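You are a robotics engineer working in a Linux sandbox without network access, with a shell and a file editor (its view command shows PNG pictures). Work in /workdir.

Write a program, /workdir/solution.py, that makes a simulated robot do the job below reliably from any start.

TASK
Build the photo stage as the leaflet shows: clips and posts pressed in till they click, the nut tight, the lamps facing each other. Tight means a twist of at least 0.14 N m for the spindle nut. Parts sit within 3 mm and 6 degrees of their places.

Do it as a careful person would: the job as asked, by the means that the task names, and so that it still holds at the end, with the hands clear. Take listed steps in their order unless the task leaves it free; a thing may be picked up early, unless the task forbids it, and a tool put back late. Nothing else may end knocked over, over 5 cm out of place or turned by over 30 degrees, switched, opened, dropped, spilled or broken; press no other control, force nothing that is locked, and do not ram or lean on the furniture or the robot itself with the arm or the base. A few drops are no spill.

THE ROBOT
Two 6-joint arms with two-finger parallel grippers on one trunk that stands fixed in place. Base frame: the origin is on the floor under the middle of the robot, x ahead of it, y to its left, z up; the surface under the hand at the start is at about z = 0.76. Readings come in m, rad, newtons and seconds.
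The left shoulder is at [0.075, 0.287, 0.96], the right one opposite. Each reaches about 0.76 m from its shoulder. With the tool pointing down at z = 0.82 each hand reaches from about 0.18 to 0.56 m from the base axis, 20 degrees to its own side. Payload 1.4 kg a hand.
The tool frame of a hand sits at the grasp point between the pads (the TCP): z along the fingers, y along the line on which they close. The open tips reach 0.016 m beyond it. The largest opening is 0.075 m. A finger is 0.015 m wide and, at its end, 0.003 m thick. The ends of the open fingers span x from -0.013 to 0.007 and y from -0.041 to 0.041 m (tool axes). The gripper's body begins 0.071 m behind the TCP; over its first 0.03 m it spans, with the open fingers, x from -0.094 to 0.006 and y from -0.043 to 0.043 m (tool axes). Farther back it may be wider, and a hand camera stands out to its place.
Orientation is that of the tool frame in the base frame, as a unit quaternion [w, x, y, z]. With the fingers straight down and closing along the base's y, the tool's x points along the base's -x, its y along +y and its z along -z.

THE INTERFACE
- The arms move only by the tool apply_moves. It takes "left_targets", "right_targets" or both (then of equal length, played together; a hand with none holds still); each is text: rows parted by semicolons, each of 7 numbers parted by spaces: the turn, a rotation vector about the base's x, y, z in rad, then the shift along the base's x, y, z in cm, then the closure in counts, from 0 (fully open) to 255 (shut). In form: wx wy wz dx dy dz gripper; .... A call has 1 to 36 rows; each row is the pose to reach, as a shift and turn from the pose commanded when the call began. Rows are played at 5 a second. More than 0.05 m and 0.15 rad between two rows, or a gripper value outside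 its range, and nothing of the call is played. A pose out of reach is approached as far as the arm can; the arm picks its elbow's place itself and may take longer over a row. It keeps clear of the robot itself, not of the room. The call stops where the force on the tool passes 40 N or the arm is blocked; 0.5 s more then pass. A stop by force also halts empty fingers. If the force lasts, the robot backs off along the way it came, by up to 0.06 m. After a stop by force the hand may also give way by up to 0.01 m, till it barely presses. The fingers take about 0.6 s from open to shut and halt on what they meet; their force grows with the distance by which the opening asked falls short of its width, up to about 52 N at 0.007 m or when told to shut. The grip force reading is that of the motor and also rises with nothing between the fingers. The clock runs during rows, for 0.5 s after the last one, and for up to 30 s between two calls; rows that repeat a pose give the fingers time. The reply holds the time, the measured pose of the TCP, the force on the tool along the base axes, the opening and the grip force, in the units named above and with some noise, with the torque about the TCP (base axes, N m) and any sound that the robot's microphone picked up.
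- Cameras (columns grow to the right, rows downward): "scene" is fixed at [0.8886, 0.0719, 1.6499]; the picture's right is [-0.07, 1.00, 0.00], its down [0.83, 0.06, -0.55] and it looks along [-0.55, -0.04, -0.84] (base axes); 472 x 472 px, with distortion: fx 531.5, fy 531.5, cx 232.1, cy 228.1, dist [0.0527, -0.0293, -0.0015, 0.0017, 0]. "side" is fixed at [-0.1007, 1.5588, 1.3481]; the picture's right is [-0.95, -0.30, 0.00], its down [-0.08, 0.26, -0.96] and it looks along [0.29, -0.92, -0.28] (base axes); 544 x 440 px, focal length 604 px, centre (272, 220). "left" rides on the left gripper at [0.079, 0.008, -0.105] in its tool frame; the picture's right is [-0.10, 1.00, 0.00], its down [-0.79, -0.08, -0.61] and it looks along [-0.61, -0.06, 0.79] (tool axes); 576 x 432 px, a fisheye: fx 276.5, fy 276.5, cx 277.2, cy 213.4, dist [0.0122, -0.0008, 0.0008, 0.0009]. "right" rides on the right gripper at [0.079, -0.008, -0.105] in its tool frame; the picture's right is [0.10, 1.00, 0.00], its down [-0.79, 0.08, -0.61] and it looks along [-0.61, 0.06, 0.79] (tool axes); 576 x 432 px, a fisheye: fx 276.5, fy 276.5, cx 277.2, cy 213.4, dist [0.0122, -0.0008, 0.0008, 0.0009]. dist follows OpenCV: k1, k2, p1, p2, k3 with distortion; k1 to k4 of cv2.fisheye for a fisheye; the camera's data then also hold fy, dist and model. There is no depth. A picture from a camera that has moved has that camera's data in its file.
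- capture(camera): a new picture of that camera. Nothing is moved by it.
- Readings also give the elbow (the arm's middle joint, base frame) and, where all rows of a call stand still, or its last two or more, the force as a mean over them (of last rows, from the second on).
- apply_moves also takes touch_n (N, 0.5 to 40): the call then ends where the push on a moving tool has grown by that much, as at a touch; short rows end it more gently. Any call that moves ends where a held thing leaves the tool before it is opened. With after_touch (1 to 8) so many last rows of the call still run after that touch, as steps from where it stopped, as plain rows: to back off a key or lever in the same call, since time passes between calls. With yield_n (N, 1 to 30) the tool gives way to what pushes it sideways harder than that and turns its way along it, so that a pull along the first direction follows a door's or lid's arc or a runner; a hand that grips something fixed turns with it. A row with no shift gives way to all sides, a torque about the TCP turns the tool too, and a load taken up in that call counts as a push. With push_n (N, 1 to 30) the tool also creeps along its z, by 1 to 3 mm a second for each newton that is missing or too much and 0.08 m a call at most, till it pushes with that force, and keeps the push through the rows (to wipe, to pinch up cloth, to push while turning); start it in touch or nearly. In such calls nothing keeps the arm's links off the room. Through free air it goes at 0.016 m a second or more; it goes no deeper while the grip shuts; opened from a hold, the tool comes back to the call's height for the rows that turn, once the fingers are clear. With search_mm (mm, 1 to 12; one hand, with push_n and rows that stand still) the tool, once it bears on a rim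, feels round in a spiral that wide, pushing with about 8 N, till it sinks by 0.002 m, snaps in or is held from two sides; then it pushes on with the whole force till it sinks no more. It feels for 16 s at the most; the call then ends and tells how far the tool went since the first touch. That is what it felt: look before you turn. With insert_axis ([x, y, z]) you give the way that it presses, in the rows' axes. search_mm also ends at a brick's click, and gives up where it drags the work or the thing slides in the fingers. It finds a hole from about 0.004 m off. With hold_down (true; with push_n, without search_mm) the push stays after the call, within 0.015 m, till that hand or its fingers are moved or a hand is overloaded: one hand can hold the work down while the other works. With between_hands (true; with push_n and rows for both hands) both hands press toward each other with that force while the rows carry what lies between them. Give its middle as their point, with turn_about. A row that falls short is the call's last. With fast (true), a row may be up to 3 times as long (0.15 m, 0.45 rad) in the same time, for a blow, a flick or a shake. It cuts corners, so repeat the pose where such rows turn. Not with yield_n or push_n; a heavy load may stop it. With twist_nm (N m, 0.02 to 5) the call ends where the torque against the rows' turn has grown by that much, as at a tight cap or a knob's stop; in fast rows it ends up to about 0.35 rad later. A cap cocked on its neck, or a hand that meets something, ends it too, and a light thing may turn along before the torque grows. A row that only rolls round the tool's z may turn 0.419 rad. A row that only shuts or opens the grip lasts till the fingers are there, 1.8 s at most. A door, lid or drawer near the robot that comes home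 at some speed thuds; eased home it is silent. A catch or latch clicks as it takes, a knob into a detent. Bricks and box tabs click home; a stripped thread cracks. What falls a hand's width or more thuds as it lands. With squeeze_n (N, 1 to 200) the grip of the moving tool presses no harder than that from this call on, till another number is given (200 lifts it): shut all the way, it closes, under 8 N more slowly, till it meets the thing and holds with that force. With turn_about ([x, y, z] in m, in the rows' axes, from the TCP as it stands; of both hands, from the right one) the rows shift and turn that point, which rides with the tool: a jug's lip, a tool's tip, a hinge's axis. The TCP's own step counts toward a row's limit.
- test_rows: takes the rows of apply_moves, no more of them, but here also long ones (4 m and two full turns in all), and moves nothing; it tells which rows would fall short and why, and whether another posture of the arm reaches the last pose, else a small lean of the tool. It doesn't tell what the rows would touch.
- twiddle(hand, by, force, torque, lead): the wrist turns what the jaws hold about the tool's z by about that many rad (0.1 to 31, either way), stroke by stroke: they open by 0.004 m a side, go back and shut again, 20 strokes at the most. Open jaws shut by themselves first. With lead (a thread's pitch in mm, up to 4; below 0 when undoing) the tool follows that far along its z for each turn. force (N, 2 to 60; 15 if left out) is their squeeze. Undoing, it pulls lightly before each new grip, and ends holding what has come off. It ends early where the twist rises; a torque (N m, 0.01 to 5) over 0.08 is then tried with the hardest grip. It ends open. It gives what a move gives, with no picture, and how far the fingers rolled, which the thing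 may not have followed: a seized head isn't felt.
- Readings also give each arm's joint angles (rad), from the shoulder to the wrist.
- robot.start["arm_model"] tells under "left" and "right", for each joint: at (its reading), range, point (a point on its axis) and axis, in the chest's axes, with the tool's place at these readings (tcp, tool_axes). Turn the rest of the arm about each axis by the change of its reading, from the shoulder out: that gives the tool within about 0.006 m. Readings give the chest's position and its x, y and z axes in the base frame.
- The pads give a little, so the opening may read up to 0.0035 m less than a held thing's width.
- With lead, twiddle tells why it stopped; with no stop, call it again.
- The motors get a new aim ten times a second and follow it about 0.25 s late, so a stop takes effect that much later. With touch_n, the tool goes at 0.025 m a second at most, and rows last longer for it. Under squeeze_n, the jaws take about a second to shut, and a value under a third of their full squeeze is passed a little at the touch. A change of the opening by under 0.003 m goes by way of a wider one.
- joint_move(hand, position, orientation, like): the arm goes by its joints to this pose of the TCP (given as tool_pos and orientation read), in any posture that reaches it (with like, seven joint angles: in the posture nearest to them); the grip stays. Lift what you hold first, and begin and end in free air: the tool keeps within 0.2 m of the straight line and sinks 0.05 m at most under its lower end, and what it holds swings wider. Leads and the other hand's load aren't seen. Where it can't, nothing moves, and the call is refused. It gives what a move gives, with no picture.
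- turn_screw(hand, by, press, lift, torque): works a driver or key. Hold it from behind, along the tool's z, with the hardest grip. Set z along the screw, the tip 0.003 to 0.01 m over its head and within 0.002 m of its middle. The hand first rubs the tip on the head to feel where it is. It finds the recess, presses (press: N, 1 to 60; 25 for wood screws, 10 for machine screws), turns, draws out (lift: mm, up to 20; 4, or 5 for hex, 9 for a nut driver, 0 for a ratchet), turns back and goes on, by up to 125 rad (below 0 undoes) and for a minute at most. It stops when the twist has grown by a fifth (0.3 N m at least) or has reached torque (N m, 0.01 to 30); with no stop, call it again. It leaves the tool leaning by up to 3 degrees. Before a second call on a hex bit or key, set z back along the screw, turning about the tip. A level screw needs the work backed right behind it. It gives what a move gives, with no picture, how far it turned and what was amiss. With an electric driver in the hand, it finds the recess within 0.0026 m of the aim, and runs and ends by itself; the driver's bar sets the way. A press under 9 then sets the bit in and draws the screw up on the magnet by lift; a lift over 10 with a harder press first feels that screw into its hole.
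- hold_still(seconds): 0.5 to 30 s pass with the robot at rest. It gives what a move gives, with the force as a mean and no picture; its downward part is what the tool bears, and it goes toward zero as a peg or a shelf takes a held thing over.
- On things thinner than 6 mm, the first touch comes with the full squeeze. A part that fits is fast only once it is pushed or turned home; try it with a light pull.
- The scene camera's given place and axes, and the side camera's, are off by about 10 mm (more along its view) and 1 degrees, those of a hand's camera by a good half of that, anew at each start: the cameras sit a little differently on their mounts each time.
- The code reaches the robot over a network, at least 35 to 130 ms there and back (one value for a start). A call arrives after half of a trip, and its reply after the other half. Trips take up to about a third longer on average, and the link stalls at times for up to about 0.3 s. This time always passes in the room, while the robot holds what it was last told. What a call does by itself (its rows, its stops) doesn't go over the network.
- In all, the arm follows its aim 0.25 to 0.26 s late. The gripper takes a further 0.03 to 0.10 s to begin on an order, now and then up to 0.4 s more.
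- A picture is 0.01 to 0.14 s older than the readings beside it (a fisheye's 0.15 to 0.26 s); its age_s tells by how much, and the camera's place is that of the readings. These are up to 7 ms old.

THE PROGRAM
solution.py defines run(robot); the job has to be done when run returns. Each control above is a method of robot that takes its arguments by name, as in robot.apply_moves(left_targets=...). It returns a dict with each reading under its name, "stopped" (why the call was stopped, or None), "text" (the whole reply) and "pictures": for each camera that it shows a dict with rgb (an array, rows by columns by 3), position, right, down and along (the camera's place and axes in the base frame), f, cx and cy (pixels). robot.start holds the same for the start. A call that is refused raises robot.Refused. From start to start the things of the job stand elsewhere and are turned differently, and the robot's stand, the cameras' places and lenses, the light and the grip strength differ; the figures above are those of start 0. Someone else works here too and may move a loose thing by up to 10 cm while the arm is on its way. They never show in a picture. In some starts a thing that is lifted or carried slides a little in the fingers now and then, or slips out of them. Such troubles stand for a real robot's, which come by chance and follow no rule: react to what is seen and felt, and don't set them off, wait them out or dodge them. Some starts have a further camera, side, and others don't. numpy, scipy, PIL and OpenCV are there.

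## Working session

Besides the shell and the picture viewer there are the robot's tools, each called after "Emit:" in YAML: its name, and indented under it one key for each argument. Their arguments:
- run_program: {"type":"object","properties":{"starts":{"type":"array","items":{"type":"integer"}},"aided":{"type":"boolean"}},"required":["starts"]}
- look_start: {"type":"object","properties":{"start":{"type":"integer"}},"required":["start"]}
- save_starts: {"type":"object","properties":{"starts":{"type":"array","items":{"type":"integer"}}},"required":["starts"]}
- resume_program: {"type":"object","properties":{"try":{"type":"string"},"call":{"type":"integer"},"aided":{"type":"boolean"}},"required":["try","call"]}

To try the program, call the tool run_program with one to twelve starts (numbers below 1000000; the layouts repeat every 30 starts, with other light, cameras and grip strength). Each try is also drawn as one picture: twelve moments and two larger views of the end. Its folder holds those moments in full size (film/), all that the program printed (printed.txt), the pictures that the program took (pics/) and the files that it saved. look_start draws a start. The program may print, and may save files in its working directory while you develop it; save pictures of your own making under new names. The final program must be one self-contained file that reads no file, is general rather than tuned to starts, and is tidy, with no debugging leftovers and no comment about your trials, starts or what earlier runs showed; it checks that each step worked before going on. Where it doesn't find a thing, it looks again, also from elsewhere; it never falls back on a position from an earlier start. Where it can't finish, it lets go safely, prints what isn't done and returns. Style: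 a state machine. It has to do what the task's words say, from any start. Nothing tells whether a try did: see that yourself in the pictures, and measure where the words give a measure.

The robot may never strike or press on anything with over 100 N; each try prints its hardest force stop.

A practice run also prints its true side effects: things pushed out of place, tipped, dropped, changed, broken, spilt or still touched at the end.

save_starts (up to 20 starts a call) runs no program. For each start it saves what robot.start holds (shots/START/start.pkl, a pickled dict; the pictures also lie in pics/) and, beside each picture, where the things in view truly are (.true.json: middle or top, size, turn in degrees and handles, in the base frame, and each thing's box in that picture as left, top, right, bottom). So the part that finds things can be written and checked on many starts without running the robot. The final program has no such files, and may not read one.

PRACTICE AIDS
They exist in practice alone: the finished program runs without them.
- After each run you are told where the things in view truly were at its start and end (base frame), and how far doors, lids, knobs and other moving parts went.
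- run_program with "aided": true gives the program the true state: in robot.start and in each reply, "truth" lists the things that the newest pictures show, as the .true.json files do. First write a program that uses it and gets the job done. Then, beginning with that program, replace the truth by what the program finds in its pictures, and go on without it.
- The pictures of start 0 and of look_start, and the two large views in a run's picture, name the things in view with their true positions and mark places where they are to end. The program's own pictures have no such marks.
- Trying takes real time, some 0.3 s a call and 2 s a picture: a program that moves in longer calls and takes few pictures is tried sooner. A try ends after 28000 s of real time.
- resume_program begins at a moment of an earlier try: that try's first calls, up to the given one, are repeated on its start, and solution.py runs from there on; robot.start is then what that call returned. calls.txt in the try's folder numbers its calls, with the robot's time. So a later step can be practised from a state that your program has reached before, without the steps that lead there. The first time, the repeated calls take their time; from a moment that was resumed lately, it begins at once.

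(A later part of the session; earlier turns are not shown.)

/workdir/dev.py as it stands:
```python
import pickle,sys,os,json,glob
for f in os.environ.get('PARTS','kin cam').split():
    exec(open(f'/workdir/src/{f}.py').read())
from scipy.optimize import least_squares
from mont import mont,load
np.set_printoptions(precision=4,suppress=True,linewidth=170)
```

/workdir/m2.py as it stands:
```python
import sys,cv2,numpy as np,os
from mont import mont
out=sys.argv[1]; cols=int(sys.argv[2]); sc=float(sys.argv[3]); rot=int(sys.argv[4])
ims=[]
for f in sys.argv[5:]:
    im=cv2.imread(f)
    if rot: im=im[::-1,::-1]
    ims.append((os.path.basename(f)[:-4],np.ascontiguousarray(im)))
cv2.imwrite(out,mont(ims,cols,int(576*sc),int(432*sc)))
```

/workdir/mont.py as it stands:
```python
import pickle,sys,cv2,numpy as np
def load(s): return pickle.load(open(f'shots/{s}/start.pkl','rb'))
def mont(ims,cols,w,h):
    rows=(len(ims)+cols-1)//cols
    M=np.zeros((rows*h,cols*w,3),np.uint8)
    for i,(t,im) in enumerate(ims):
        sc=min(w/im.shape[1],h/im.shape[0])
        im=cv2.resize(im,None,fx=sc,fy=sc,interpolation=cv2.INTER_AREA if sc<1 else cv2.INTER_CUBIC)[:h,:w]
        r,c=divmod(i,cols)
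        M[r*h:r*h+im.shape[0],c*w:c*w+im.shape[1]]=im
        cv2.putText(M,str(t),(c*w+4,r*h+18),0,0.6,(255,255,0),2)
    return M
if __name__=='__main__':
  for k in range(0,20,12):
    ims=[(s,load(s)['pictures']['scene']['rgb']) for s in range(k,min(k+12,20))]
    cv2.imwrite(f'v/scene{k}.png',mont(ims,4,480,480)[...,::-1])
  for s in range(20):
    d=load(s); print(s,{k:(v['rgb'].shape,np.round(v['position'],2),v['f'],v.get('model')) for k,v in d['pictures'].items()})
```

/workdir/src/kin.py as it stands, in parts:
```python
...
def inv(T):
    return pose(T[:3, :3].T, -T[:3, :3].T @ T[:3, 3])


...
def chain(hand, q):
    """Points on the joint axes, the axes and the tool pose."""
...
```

Emit:
run_program:
  starts: [7,2,9,3]

```text
start 7: the program ran to its end; ended at 31 s after 29 calls; force stops 0; side effects: none; picture: runs/006_start7/film.png
truly, at the start (base frame, m): stage base middle [0.442, 0.0, 0.795], turned -90.0 degrees; bearing ring middle [0.57, 0.188, 0.765], turned -75.0 degrees; white platter middle [0.26, 0.246, 0.774], turned -24.0 degrees; red plinth middle [0.243, -0.331, 0.781], turned 119.0 degrees; green backdrop middle [0.437, 0.293, 0.826], turned 0.0 degrees; lamp head middle [0.3, -0.074, 0.784], turned 27.0 degrees; orange filter middle [0.417, -0.261, 0.791], turned -90.0 degrees; lamp head middle [0.323, -0.366, 0.778], turned -144.0 degrees; blue filter middle [0.417, -0.197, 0.791], turned -90.0 degrees; spindle nut middle [0.236, -0.132, 0.772], turned 124.0 degrees; yellow card clip middle [0.572, -0.271, 0.777], turned 4.0 degrees; yellow card clip middle [0.589, -0.124, 0.777], turned 162.0 degrees; lamp post middle [0.494, -0.172, 0.811], turned -90.0 degrees; lamp post middle [0.494, -0.208,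 0.811], turned -90.0 degrees; grey kit board middle [0.382, 0.0, 0.771], turned -90.0 degrees; cross screwdriver middle [0.554, -0.385, 0.771], turned 3.0 degrees
truly, at the end (base frame, m): stage base middle [0.442, 0.0, 0.795], turned -90.0 degrees; bearing ring middle [0.57, 0.188, 0.765], turned -75.0 degrees; white platter middle [0.26, 0.246, 0.774], turned -24.0 degrees; red plinth middle [0.243, -0.331, 0.781], turned 119.0 degrees; green backdrop middle [0.437, 0.293, 0.826], turned 0.0 degrees; lamp head middle [0.3, -0.074, 0.784], turned 27.0 degrees; orange filter middle [0.417, -0.261, 0.791], turned -90.0 degrees; lamp head middle [0.323, -0.366, 0.778], turned -144.0 degrees; blue filter middle [0.417, -0.197, 0.791], turned -90.0 degrees; spindle nut middle [0.236, -0.132, 0.772], turned 124.0 degrees; yellow card clip middle [0.572, -0.271, 0.777], turned 4.0 degrees; yellow card clip middle [0.589, -0.124, 0.777], turned 162.0 degrees; lamp post middle [0.494, -0.172, 0.811], turned -90.0 degrees; lamp post middle [0.494, -0.208, 0.811], turned -90.0 degrees; grey kit board middle [0.382, 0.0, 0.771], turned -90.0 degrees; cross bit middle [0.59, -0.024, 0.766], turned -92.0 degrees
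wall 1797879555.5854344
jm right [ 10. -18.  19. -74.  -4.  18.] 1.0 1.2
jm left [ -3. -22.  17. -16.   4. -47.] 2.3 1.4
hold r 1 mv [0 0 0 0 0 0] lag [  8 -16  12 -20  -4  15] mm [0.9 1.3 1.6] None [] 0.8
hold r 1 mv [0 0 0 0 0 0] lag [  6 -16  12 -20  -4  15] mm [1.1 1.2 1.7] None [] 1.9
step r 2 mv [ 60  60 -60  60  60  60] lag [  9  12 -18  28  20  21] mm [-3.   4.2  0.7] None [] 2.4
step r 1 mv [0 0 0 0 0 0] lag [  7  12 -18  23  16  15] mm [-1.7  4.3  0.8] None [] 0.8
step r 1 mv [ 5  5 -5  5  5  5] lag [ 10  14 -20  21  14  17] mm [-1.1  4.5  1.4] None [] 0.9
step r 1 mv [ 5  5 -5  5  5  5] lag [  6  17 -25  26  19  15] mm [-0.8  4.4  1.3] None [] 0.8
step r 1 mv [ 5  5 -5  5  5  5] lag [ 10  17 -19  20  17  15] mm [-1.4  4.6  0.1] None [] 0.7
step r 1 mv [-20 -20  20 -20 -20 -20] lag [-5 -3  2 -1 -1 -4] mm [ 0.1 -1.2  0.5] None [] 1.1
step r 1 mv [-20 -20  20 -20 -20 -20] lag [ -9 -21  22 -23 -14 -17] mm [ 0.5 -4.4  0.7] None [] 0.8
step r 1 mv [-10 -10  10 -10 -10 -10] lag [-11 -30  22 -26 -17 -18] mm [ 1.7 -4.8  3. ] None [] 1.8
step r 1 mv [-10 -10  10 -10 -10 -10] lag [-10 -31  21 -27 -15 -14] mm [ 2.4 -4.3  3.5] None [] 0.8
step r 1 mv [-10 -10  10 -10 -10 -10] lag [-10 -27  19 -27 -18 -19] mm [ 2.4 -4.8  3.1] None [] 0.7
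step r 1 mv [-5 -5  5 -5 -5 -5] lag [-13 -30  17 -25 -14 -10] mm [ 2.7 -5.3  3.9] None [] 0.6
step r 1 mv [0 0 0 0 0 0] lag [-13 -28  17 -23 -14  -8] mm [ 2.6 -5.2  4. ] None [] 0.8
step r 2 mv [ 60  60 -60  60  60  60] lag [  2  12 -11  19  21  24] mm [-2.5  2.6 -0.4] None [] 1.4
step r 1 mv [ 10  10 -10  10  10  10] lag [  5  17 -21  22  21  20] mm [-1.   3.9  1.1] None [] 0.9
 r 7 mv [ 108 -232   -6 -504 -341 -196] lag [ 11 -19 -10 -26 -21 -17] mm [ 3.9  3.8 16.3] None [] 3.1
cap 9.9
 r 1 mv [0 0 0 0 0 0] lag [ 11 -19 -10 -19 -19 -17] mm [ 2.4  3.4 14.7] None [] 1.7
cap 10.0
 r 1 mv [0 0 0 0 0 0] lag [ 10 -19 -10 -19 -14 -15] mm [ 2.4  3.6 14.4] None [] 2.0
cap 11.3
 r 6 mv [ 234  586 -686  819  129 -368] lag [  5  19 -19  18  18 -13] mm [-2.6  4.4 -2.3] None [] 2.5
0.5598695343371751
 l 13 mv [-528   29  -50 -381 -590 -919] lag [-10  11 -29 -26 -17 -13] mm [  7.3 -11.6   8. ] None [] 4.0
cap 10.9
0.7779680074559191
 l 2 mv [-119 -254  436 -370  188  389] lag [-13 -16  16 -33  26  23] mm [ 0.7 -2.9  2.7] None [] 1.3
cap 8.5
wall 84.93896055221558

start 2: the program ran to its end; ended at 31 s after 29 calls; force stops 0; side effects: none; picture: runs/006_start2/film.png
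truly, at the start (base frame, m): stage base middle [0.442, 0.1, 0.795], turned -90.0 degrees; bearing ring middle [0.473, 0.334, 0.771], turned -141.0 degrees; white platter middle [0.298, 0.31, 0.774], turned 171.0 degrees; red plinth middle [0.29, -0.082, 0.782], turned 170.0 degrees; green backdrop middle [0.437, 0.393, 0.826], turned 0.0 degrees; lamp head middle [0.314, 0.168, 0.784], turned 138.0 degrees; orange filter middle [0.417, -0.161, 0.791], turned -90.0 degrees; lamp head middle [0.257, -0.192, 0.784], turned 128.0 degrees; blue filter middle [0.417, -0.097, 0.791], turned -90.0 degrees; spindle nut middle [0.325, -0.005, 0.772], turned 110.0 degrees; yellow card clip middle [0.584, -0.133, 0.777], turned -76.0 degrees; yellow card clip middle [0.494, -0.186, 0.788], turned -90.0 degrees; lamp post middle [0.494, -0.072, 0.811], turned -90.0 degrees; lamp post middle [0.494, -0.108, 0.811], turned -90.0 degrees; grey kit board middle [0.382, 0.1, 0.771], turned -90.0 degrees; cross screwdriver middle [0.554, -0.285, 0.771], turned 3.0 degrees
truly, at the end (base frame, m): stage base middle [0.442, 0.1, 0.795], turned -90.0 degrees; bearing ring middle [0.473, 0.334, 0.771], turned -141.0 degrees; white platter middle [0.298, 0.31, 0.774], turned 171.0 degrees; red plinth middle [0.29, -0.082, 0.782], turned 170.0 degrees; green backdrop middle [0.437, 0.393, 0.826], turned 0.0 degrees; lamp head middle [0.314, 0.168, 0.784], turned 138.0 degrees; orange filter middle [0.417, -0.161, 0.791], turned -90.0 degrees; lamp head middle [0.257, -0.192, 0.784], turned 128.0 degrees; blue filter middle [0.417, -0.097, 0.791], turned -90.0 degrees; spindle nut middle [0.325, -0.005, 0.772], turned 110.0 degrees; yellow card clip middle [0.584, -0.133, 0.777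], turned -76.0 degrees; yellow card clip middle [0.494, -0.186, 0.788], turned -90.0 degrees; lamp post middle [0.494, -0.072, 0.811], turned -90.0 degrees; lamp post middle [0.494, -0.108, 0.811], turned -90.0 degrees; grey kit board middle [0.382, 0.1, 0.771], turned -90.0 degrees; cross screwdriver middle [0.554, -0.285, 0.771], turned 3.0 degrees
wall 1797879555.7392988
jm right [ -3. -27.  19. -68.  -7.  48.] 1.1 1.3
jm left [  0.  -8.  17.  -2.  -0. -49.] 2.4 1.5
hold r 1 mv [0 0 0 0 0 0] lag [ -1 -25  17 -21  -7  15] mm [ 0.8 -1.6  2.5] None [] 0.9
hold r 1 mv [0 0 0 0 0 0] lag [ -1 -25  17 -21  -7  15] mm [ 1.  -1.6  2.6] None [] 1.9
step r 2 mv [ 60  60 -60  60  60  60] lag [  5  21 -22  21  20  24] mm [-0.6  3.8 -0.3] None [] 2.3
step r 1 mv [0 0 0 0 0 0] lag [  5  21 -20  14  14  19] mm [ 0.8  3.7 -0.5] None [] 0.7
step r 1 mv [ 5  5 -5  5  5  5] lag [  8  16 -13  10  16  19] mm [-0.5  4.3 -0.8] None [] 0.9
step r 1 mv [ 5  5 -5  5  5  5] lag [  8  19 -14  10  16  18] mm [ 0.1  4.5 -1.3] None [] 0.8
step r 1 mv [ 5  5 -5  5  5  5] lag [ 10  20 -16  10  14  18] mm [ 0.3  4.7 -1.2] None [] 0.9
step r 1 mv [-20 -20  20 -20 -20 -20] lag [ -5   0   4 -10  -3  -2] mm [ 1.5 -1.3 -1. ] None [] 0.7
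step r 1 mv [-20 -20  20 -20 -20 -20] lag [ -6 -18  21 -25 -18 -18] mm [ 1.  -3.7 -0. ] None [] 0.8
step r 1 mv [-10 -10  10 -10 -10 -10] lag [ -9 -24  17 -23 -15 -20] mm [ 2.2 -3.9  2.7] None [] 1.9
step r 1 mv [-10 -10  10 -10 -10 -10] lag [-10 -19  11 -20 -15 -14] mm [ 2.8 -4.3  2.6] None [] 1.0
step r 1 mv [-10 -10  10 -10 -10 -10] lag [-11 -23  16 -22 -14 -19] mm [ 2.3 -4.8  2.5] None [] 0.7
step r 1 mv [-5 -5  5 -5 -5 -5] lag [ -6 -23  14 -21 -18 -20] mm [ 2.1 -3.8  3. ] None [] 0.6
step r 1 mv [0 0 0 0 0 0] lag [ -6 -23  14 -20 -18 -17] mm [ 1.8 -3.6  3. ] None [] 0.7
step r 2 mv [ 60  60 -60  60  60  60] lag [  7  25 -32  28  16  21] mm [1.1 4.2 1.4] None [] 1.1
step r 1 mv [ 10  10 -10  10  10  10] lag [  5  22 -32  24  19  18] mm [1.6 4.2 1.9] None [] 0.9
 r 7 mv [ 108 -232   -6 -504 -341 -196] lag [ 13 -21 -17 -26 -21 -19] mm [ 4.8  4.3 19.4] None [] 3.7
cap 9.5
 r 1 mv [0 0 0 0 0 0] lag [ 11 -21 -15 -19 -19 -13] mm [ 3.4  3.5 17.8] None [] 1.7
cap 10.0
 r 1 mv [0 0 0 0 0 0] lag [ 11 -19 -15 -14 -19 -13] mm [ 2.5  2.9 16.2] None [] 2.5
cap 11.7
 r 6 mv [ 234  586 -686  819  129 -368] lag [  5  22 -20  18  18 -18] mm [-2.   5.4 -3. ] None [] 2.4
0.5598695343371751
 l 13 mv [-528   29  -50 -381 -590 -919] lag [ -6  25 -29 -10 -16 -17] mm [ 5.7 -8.9  1.3] None [] 4.0
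cap 10.9
0.7779680074559191
 l 2 mv [-119 -254  436 -370  188  389] lag [ -6 -19  12 -22  19  14] mm [ 0.5 -0.8  3.6] None [] 2.2
cap 10.2
wall 88.33542275428772

start 9: the program ran to its end; ended at 30 s after 29 calls; force stops 0; side effects: none; picture: runs/006_start9/film.png
truly, at the start (base frame, m): stage base middle [0.442, 0.15, 0.795], turned -90.0 degrees; bearing ring middle [0.525, 0.361, 0.771], turned 87.0 degrees; white platter middle [0.242, 0.38, 0.774], turned 12.0 degrees; red plinth middle [0.234, 0.156, 0.782], turned 107.0 degrees; green backdrop middle [0.437, 0.443, 0.826], turned 0.0 degrees; lamp head middle [0.296, -0.005, 0.784], turned 25.0 degrees; orange filter middle [0.417, -0.111, 0.791], turned -90.0 degrees; lamp head middle [0.356, -0.169, 0.784], turned -57.0 degrees; blue filter middle [0.417, -0.047, 0.791], turned -90.0 degrees; spindle nut middle [0.228, 0.055, 0.772], turned -72.0 degrees; yellow card clip middle [0.534, -0.029, 0.783], turned -68.0 degrees; yellow card clip middle [0.603, 0.14, 0.78], turned -171.0 degrees; lamp post middle [0.494, -0.022, 0.811], turned -90.0 degrees; lamp post middle [0.494, -0.058, 0.811], turned -90.0 degrees; grey kit board middle [0.382, 0.15, 0.771], turned -90.0 degrees; pry bar cover plate middle [0.591, 0.162, 0.768], turned -92.0 degrees
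truly, at the end (base frame, m): stage base middle [0.442, 0.15, 0.795], turned -90.0 degrees; bearing ring middle [0.525, 0.361, 0.771], turned 87.0 degrees; white platter middle [0.242, 0.38, 0.774], turned 12.0 degrees; red plinth middle [0.234, 0.156, 0.782], turned 107.0 degrees; green backdrop middle [0.437, 0.443, 0.826], turned 0.0 degrees; lamp head middle [0.296, -0.005, 0.784], turned 25.0 degrees; orange filter middle [0.417, -0.111, 0.791], turned -90.0 degrees; lamp head middle [0.356, -0.169, 0.784], turned -57.0 degrees; blue filter middle [0.417, -0.047, 0.791], turned -90.0 degrees; spindle nut middle [0.228, 0.055, 0.772], turned -72.0 degrees; yellow card clip middle [0.534, -0.029, 0.783], turned -68.0 degrees; yellow card clip middle [0.603, 0.14, 0.78], turned -171.0 degrees; lamp post middle [0.494, -0.022, 0.811], turned -90.0 degrees; lamp post middle [0.494, -0.058, 0.811], turned -90.0 degrees; grey kit board middle [0.382, 0.15, 0.771], turned -90.0 degrees; cross screwdriver middle [0.554, -0.235, 0.771], turned 3.0 degrees
wall 1797879555.3808239
jm right [  1. -23.  15. -61. -12.  53.] 1.2 1.5
jm left [ -2.  20. -25.  -4. -12. -47.] 2.3 1.0
hold r 1 mv [0 0 0 0 0 0] lag [  3 -23  12 -21 -11  15] mm [ 2.2 -1.2  3.4] None [] 0.9
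hold r 1 mv [0 0 0 0 0 0] lag [  3 -23  12 -20 -11  15] mm [ 2.4 -1.1  3.5] None [] 1.5
step r 2 mv [ 60  60 -60  60  60  60] lag [ 10  19 -20  25  20  17] mm [-2.   5.  -0.5] None [] 2.6
step r 1 mv [0 0 0 0 0 0] lag [  5  16 -20  21  20  15] mm [-0.8  4.1  0.5] None [] 0.9
step r 1 mv [ 5  5 -5  5  5  5] lag [  7  19 -23  24  23  15] mm [-0.9  5.1  1. ] None [] 0.9
step r 1 mv [ 5  5 -5  5  5  5] lag [  8  21 -25  26  19  15] mm [-1.   5.2  0.8] None [] 0.9
step r 1 mv [ 5  5 -5  5  5  5] lag [  8  22 -25  26  19  15] mm [-1.2  5.1  0.2] None [] 0.6
step r 1 mv [-20 -20  20 -20 -20 -20] lag [-2 -1 -3  6 -1 -5] mm [-0.4 -0.6  0.9] None [] 0.7
step r 1 mv [-20 -20  20 -20 -20 -20] lag [ -4 -20  15 -13 -18 -22] mm [ 0.1 -3.1  1.8] None [] 0.7
step r 1 mv [-10 -10  10 -10 -10 -10] lag [ -5 -24  13 -23 -19 -16] mm [ 3.1 -3.8  3.4] None [] 1.9
step r 1 mv [-10 -10  10 -10 -10 -10] lag [ -1 -29  20 -27 -24 -21] mm [ 2.5 -3.   3.2] None [] 1.0
step r 1 mv [-10 -10  10 -10 -10 -10] lag [ -5 -29  19 -27 -25 -17] mm [ 2.5 -4.3  3.3] None [] 0.8
step r 1 mv [-5 -5  5 -5 -5 -5] lag [ -6 -27  19 -27 -25 -18] mm [ 2.5 -4.5  2.5] None [] 0.8
step r 1 mv [0 0 0 0 0 0] lag [ -6 -25  15 -25 -25 -18] mm [ 3.  -4.3  3. ] None [] 0.6
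step r 2 mv [ 60  60 -60  60  60  60] lag [  5  19 -24  28  21  21] mm [-1.7  4.   0.3] None [] 0.8
step r 1 mv [ 10  10 -10  10  10  10] lag [  6  19 -21  24  21  17] mm [-1.   4.7  0.7] None [] 1.1
 r 7 mv [ 108 -232   -6 -504 -341 -196] lag [  8 -14 -22 -24 -26 -17] mm [ 6.4  1.6 18.9] None [] 3.2
cap 10.0
 r 1 mv [0 0 0 0 0 0] lag [  3 -14 -20 -24 -16 -15] mm [ 6.6  1.9 18.1] None [] 1.5
cap 10.2
 r 1 mv [0 0 0 0 0 0] lag [  3 -12 -20 -24 -16 -13] mm [ 6.5  1.9 17.7] None [] 1.7
cap 11.7
 r 6 mv [ 234  586 -686  819  129 -368] lag [ -1  27 -31  25  24 -10] mm [-0.8  4.  -2.5] None [] 2.3
0.5598695343371751
 l 13 mv [-528   29  -50 -381 -590 -919] lag [ -3  18 -21 -24 -19 -20] mm [ 7.3 -8.5  2. ] None [] 3.7
cap 10.6
0.7779680074559191
 l 2 mv [-119 -254  436 -370  188  389] lag [ -1 -21  19 -27  17  19] mm [1.6 1.2 2.1] None [] 1.6
cap 9.2
wall 84.87467336654663

start 3: the program ran to its end; ended at 31 s after 29 calls; force stops 0; side effects: none; picture: runs/006_start3/film.png
truly, at the start (base frame, m): stage base middle [0.492, 0.0, 0.795], turned -90.0 degrees; bearing ring middle [0.622, 0.173, 0.765], turned -3.0 degrees; white platter middle [0.387, 0.205, 0.774], turned -90.0 degrees; red plinth middle [0.256, -0.008, 0.78], turned 157.0 degrees; green backdrop middle [0.487, 0.293, 0.826], turned 0.0 degrees; lamp head middle [0.293, -0.185, 0.784], turned 70.0 degrees; orange filter middle [0.467, -0.261, 0.791], turned -90.0 degrees; lamp head middle [0.472, -0.393, 0.778], turned 58.0 degrees; blue filter middle [0.467, -0.197, 0.791], turned -90.0 degrees; spindle nut middle [0.248, -0.09, 0.766], turned 63.0 degrees; yellow card clip middle [0.605, -0.052, 0.777], turned -73.0 degrees; yellow card clip middle [0.601, -0.163,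 0.777], turned 85.0 degrees; lamp post middle [0.544, -0.172, 0.811], turned -90.0 degrees; lamp post middle [0.544, -0.208, 0.811], turned -90.0 degrees; vernier calliper middle [0.519, 0.452, 0.763], turned -90.0 degrees; calliper slide middle [0.531, 0.499, 0.764], slid to -0.0 (shut 0.0, open 0.1)
truly, at the end (base frame, m): stage base middle [0.492, 0.0, 0.795], turned -90.0 degrees; bearing ring middle [0.622, 0.173, 0.765], turned -3.0 degrees; white platter middle [0.387, 0.205, 0.774], turned -90.0 degrees; red plinth middle [0.256, -0.008, 0.78], turned 157.0 degrees; green backdrop middle [0.487, 0.293, 0.826], turned 0.0 degrees; lamp head middle [0.293, -0.185, 0.784], turned 70.0 degrees; orange filter middle [0.467, -0.261, 0.791], turned -90.0 degrees; lamp head middle [0.472, -0.393, 0.778], turned 58.0 degrees; blue filter middle [0.467, -0.197, 0.791], turned -90.0 degrees; spindle nut middle [0.248, -0.09, 0.766], turned 63.0 degrees; yellow card clip middle [0.605, -0.052, 0.777], turned -73.0 degrees; yellow card clip middle [0.601, -0.163, 0.777], turned 85.0 degrees; lamp post middle [0.544, -0.172, 0.811], turned -90.0 degrees; lamp post middle [0.544, -0.208, 0.811], turned -90.0 degrees; grey kit board middle [0.432, 0.0, 0.771], turned -90.0 degrees; cross bit middle [0.64, -0.024, 0.766], turned -92.0 degrees
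truly, parts that move: calliper slide slides from 0 (shut) to 100 (open) mm: -0 at the start, -0 to -0 on the way, -0 at the end
wall 1797879554.2209246
jm right [ -8. -28.  17. -74.  -9.  20.] 1.2 1.3
jm left [ -2.  13. -20. -16.  -3.  45.] 2.2 0.9
hold r 1 mv [0 0 0 0 0 0] lag [ -8 -25  17 -28  -9  13] mm [ 3.3 -3.3  2.7] None [] 0.7
hold r 1 mv [0 0 0 0 0 0] lag [ -6 -23  17 -28  -9  13] mm [ 3.5 -3.2  2.7] None [] 1.5
step r 2 mv [ 60  60 -60  60  60  60] lag [  3  18 -25  25  18  19] mm [-0.   3.3  1.5] None [] 2.3
step r 1 mv [0 0 0 0 0 0] lag [  3  16 -24  21  14  12] mm [0.5 3.2 1.4] None [] 0.8
step r 1 mv [ 5  5 -5  5  5  5] lag [  7  17 -27  26  11  15] mm [0.3 3.7 1.6] None [] 1.0
step r 1 mv [ 5  5 -5  5  5  5] lag [  6  15 -25  26  14  13] mm [-0.5  3.8  1.8] None [] 0.8
step r 1 mv [ 5  5 -5  5  5  5] lag [  6  17 -23  19  17  15] mm [0.  4.4 1.1] None [] 0.7
step r 1 mv [-20 -20  20 -20 -20 -20] lag [-7 -3 -3  0 -3 -5] mm [ 1.4 -2.1  1.8] None [] 1.1
step r 1 mv [-20 -20  20 -20 -20 -20] lag [ -4 -23  17 -20 -19 -18] mm [ 1.2 -3.3  2.2] None [] 0.8
step r 1 mv [-10 -10  10 -10 -10 -10] lag [-11 -26  22 -28 -12  -9] mm [ 2.1 -4.7  2.2] None [] 2.3
step r 1 mv [-10 -10  10 -10 -10 -10] lag [-12 -26  20 -26 -11 -10] mm [ 2.3 -4.4  2.5] None [] 1.0
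step r 1 mv [-10 -10  10 -10 -10 -10] lag [-13 -23  19 -29 -11 -10] mm [ 2.7 -4.8  1.9] None [] 0.8
step r 1 mv [-5 -5  5 -5 -5 -5] lag [ -8 -25  19 -27 -14 -10] mm [ 2.6 -3.7  2.2] None [] 1.1
step r 1 mv [0 0 0 0 0 0] lag [ -8 -25  19 -27 -14 -10] mm [ 2.4 -3.8  2.2] None [] 0.8
step r 2 mv [ 60  60 -60  60  60  60] lag [  3  16 -27  28  16  19] mm [-0.1  3.2  2.2] None [] 0.8
step r 1 mv [ 10  10 -10  10  10  10] lag [  3  19 -25  29  21  17] mm [-0.9  3.6  1. ] None [] 0.6
 r 7 mv [ 108 -232   -6 -504 -341 -196] lag [  4 -21 -20 -29 -12  -7] mm [ 6.5  2.9 21.2] None [] 4.0
cap 9.9
 r 1 mv [0 0 0 0 0 0] lag [  4 -19 -19 -24 -12  -7] mm [ 5.5  2.6 19.9] None [] 1.8
cap 9.4
 r 1 mv [0 0 0 0 0 0] lag [  4 -19 -19 -24 -10  -7] mm [ 5.3  2.4 19.4] None [] 1.8
cap 12.5
 r 6 mv [ 234  586 -686  819  129 -368] lag [  1  10 -17  25  17  -8] mm [-3.5  2.2  0.7] None [] 2.1
0.5598695343371751
 l 13 mv [-528   29  -50 -381 -590 -919] lag [ -4  16 -15 -31 -21 -13] mm [ 6.8 -9.5  2.2] None [] 3.8
cap 11.1
0.7779680074559191
 l 2 mv [-119 -254  436 -370  188  389] lag [ -6 -26  14 -20  22  19] mm [0.6 0.1 6. ] None [] 1.4
cap 9.5
wall 86.58024430274963
```

```bash
cd /workdir; ls runs; grep -h wall runs/00[6-9]*/printed.txt; cat runs/*_start7/printed.txt
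```

```text
002_start1
004_start0
005_start0
006_start2
006_start3
006_start7
006_start9
wall 1797879555.7392988
wall 88.33542275428772
wall 1797879554.2209246
wall 86.58024430274963
wall 1797879555.5854344
wall 84.93896055221558
wall 1797879555.3808239
wall 84.87467336654663
wall 1797879555.5854344
jm right [ 10. -18.  19. -74.  -4.  18.] 1.0 1.2
jm left [ -3. -22.  17. -16.   4. -47.] 2.3 1.4
hold r 1 mv [0 0 0 0 0 0] lag [  8 -16  12 -20  -4  15] mm [0.9 1.3 1.6] None [] 0.8
hold r 1 mv [0 0 0 0 0 0] lag [  6 -16  12 -20  -4  15] mm [1.1 1.2 1.7] None [] 1.9
step r 2 mv [ 60  60 -60  60  60  60] lag [  9  12 -18  28  20  21] mm [-3.   4.2  0.7] None [] 2.4
step r 1 mv [0 0 0 0 0 0] lag [  7  12 -18  23  16  15] mm [-1.7  4.3  0.8] None [] 0.8
step r 1 mv [ 5  5 -5  5  5  5] lag [ 10  14 -20  21  14  17] mm [-1.1  4.5  1.4] None [] 0.9
step r 1 mv [ 5  5 -5  5  5  5] lag [  6  17 -25  26  19  15] mm [-0.8  4.4  1.3] None [] 0.8
step r 1 mv [ 5  5 -5  5  5  5] lag [ 10  17 -19  20  17  15] mm [-1.4  4.6  0.1] None [] 0.7
step r 1 mv [-20 -20  20 -20 -20 -20] lag [-5 -3  2 -1 -1 -4] mm [ 0.1 -1.2  0.5] None [] 1.1
step r 1 mv [-20 -20  20 -20 -20 -20] lag [ -9 -21  22 -23 -14 -17] mm [ 0.5 -4.4  0.7] None [] 0.8
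step r 1 mv [-10 -10  10 -10 -10 -10] lag [-11 -30  22 -26 -17 -18] mm [ 1.7 -4.8  3. ] None [] 1.8
step r 1 mv [-10 -10  10 -10 -10 -10] lag [-10 -31  21 -27 -15 -14] mm [ 2.4 -4.3  3.5] None [] 0.8
step r 1 mv [-10 -10  10 -10 -10 -10] lag [-10 -27  19 -27 -18 -19] mm [ 2.4 -4.8  3.1] None [] 0.7
step r 1 mv [-5 -5  5 -5 -5 -5] lag [-13 -30  17 -25 -14 -10] mm [ 2.7 -5.3  3.9] None [] 0.6
step r 1 mv [0 0 0 0 0 0] lag [-13 -28  17 -23 -14  -8] mm [ 2.6 -5.2  4. ] None [] 0.8
step r 2 mv [ 60  60 -60  60  60  60] lag [  2  12 -11  19  21  24] mm [-2.5  2.6 -0.4] None [] 1.4
step r 1 mv [ 10  10 -10  10  10  10] lag [  5  17 -21  22  21  20] mm [-1.   3.9  1.1] None [] 0.9
 r 7 mv [ 108 -232   -6 -504 -341 -196] lag [ 11 -19 -10 -26 -21 -17] mm [ 3.9  3.8 16.3] None [] 3.1
cap 9.9
 r 1 mv [0 0 0 0 0 0] lag [ 11 -19 -10 -19 -19 -17] mm [ 2.4  3.4 14.7] None [] 1.7
cap 10.0
 r 1 mv [0 0 0 0 0 0] lag [ 10 -19 -10 -19 -14 -15] mm [ 2.4  3.6 14.4] None [] 2.0
cap 11.3
 r 6 mv [ 234  586 -686  819  129 -368] lag [  5  19 -19  18  18 -13] mm [-2.6  4.4 -2.3] None [] 2.5
0.5598695343371751
 l 13 mv [-528   29  -50 -381 -590 -919] lag [-10  11 -29 -26 -17 -13] mm [  7.3 -11.6   8. ] None [] 4.0
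cap 10.9
0.7779680074559191
 l 2 mv [-119 -254  436 -370  188  389] lag [-13 -16  16 -33  26  23] mm [ 0.7 -2.9  2.7] None [] 1.3
cap 8.5
wall 84.93896055221558
```

```bash
cd /workdir; cat > g4.py <<'E'
from dev import *
def jac(h,q):
    P,A,T=chain(h,q); return np.vstack([np.cross(A,T[:3,3]-P).T,A.T])
for s in (7,2,9,3):
    log=[e for e in pickle.load(open(f'runs/006_start{s}/log.pkl','rb')) if e['kind']=='move']
    X=np.vstack([(np.linalg.inv(jac(e['hand'],e['q']).T)@np.diag(e['qc']-e['q']))[:3] for e in log]); y=np.concatenate([e['f'] for e in log])
    k=np.linalg.lstsq(X,y,rcond=None)[0]; print(k,np.std(X@k-y),np.std(y))
E
python3 g4.py; ls runs/006_start7/pics/*.png;  python3 m2.py v/a.png 3 1.1 1 $(ls runs/006_start7/pics/*_right.png | tail -3) $(ls runs/006_start7/pics/*_left.png | tail -2)  $(ls runs/006_start9/pics/*_left.png | tail -1)
```

```text
[-14.0339 -18.6846  -9.8772  -5.2946   3.1223  -5.369 ] 0.562514390585098 1.3941773512308369
[-34.511  -16.1133 -11.6879  -3.34    18.0269 -12.5165] 0.5301362263888636 1.4205270688556761
[-16.1804 -16.0187 -11.8804  -3.5527  -0.404   -4.1812] 0.5145572605546969 1.4405258707172506
[ -9.8567 -10.8269 -14.7878   0.0066  -6.0375   0.3712] 0.5593486610786962 1.318544011543222
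runs/006_start7/pics/000_left.png
runs/006_start7/pics/000_right.png
runs/006_start7/pics/000_scene.png
runs/006_start7/pics/000_side.png
runs/006_start7/pics/023_right.png
runs/006_start7/pics/025_right.png
runs/006_start7/pics/028_right.png
runs/006_start7/pics/032_left.png
runs/006_start7/pics/034_left.png
```

View /workdir/v/a.png

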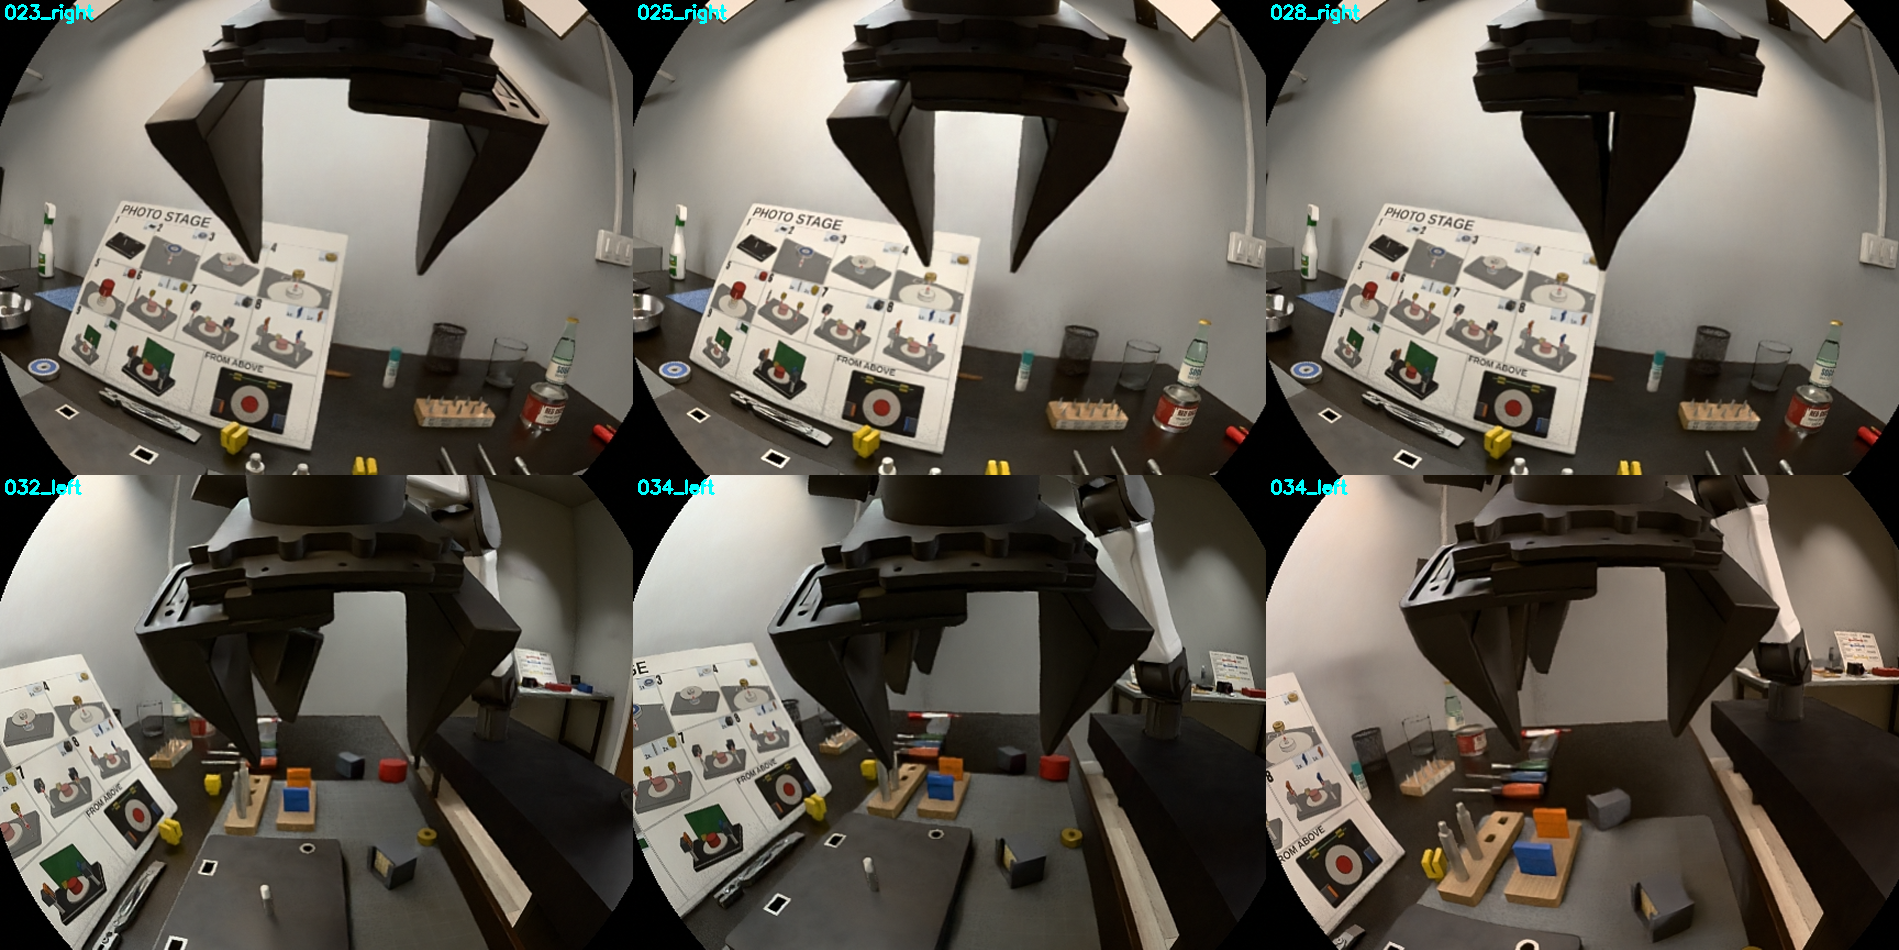

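```bash
cd /workdir; cat > crop.py <<'E'
import sys,cv2,numpy as np
# crop.py out scale gamma cols file:x0,y0,w,h ...   (raw picture coordinates, with ticks)
out=sys.argv[1];sc=float(sys.argv[2]);gam=float(sys.argv[3]);cols=int(sys.argv[4]);T=[]
for a in sys.argv[5:]:
    f,b=a.split(':');x,y,w,h=map(int,b.split(','))
    im=cv2.imread(f)[y:y+h,x:x+w]
    im=(((im/255.)**gam)*255).astype(np.uint8)
    im=cv2.resize(im,None,fx=sc,fy=sc,interpolation=cv2.INTER_CUBIC)
    for u in range(-(-x//20)*20,x+w,20): p=int((u-x+.5)*sc);cv2.line(im,(p,0),(p,8),(0,255,255));cv2.putText(im,str(u),(p-12,20),0,.35,(0,255,255))
    for u in range(-(-y//20)*20,y+h,20): p=int((u-y+.5)*sc);cv2.line(im,(0,p),(8,p),(0,255,255));cv2.putText(im,str(u),(10,p+4),0,.35,(0,255,255))
    T.append(im)
H=max(t.shape[0] for t in T);W=max(t.shape[1] for t in T)
M=np.zeros((H*(-(-len(T)//cols)),W*cols,3),np.uint8)
for i,t in enumerate(T): r,c=divmod(i,cols);M[r*H:r*H+t.shape[0],c*W:c*W+t.shape[1]]=t
cv2.imwrite(out,M)
E
python3 crop.py v/a.png 3 0.55 2 runs/006_start7/pics/023_right.png:60,180,240,190 runs/006_start7/pics/023_right.png:280,180,240,190 runs/006_start7/pics/025_right.png:120,180,290,190 runs/006_start7/pics/032_left.png:240,160,150,150
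```

```text
(no output)
```

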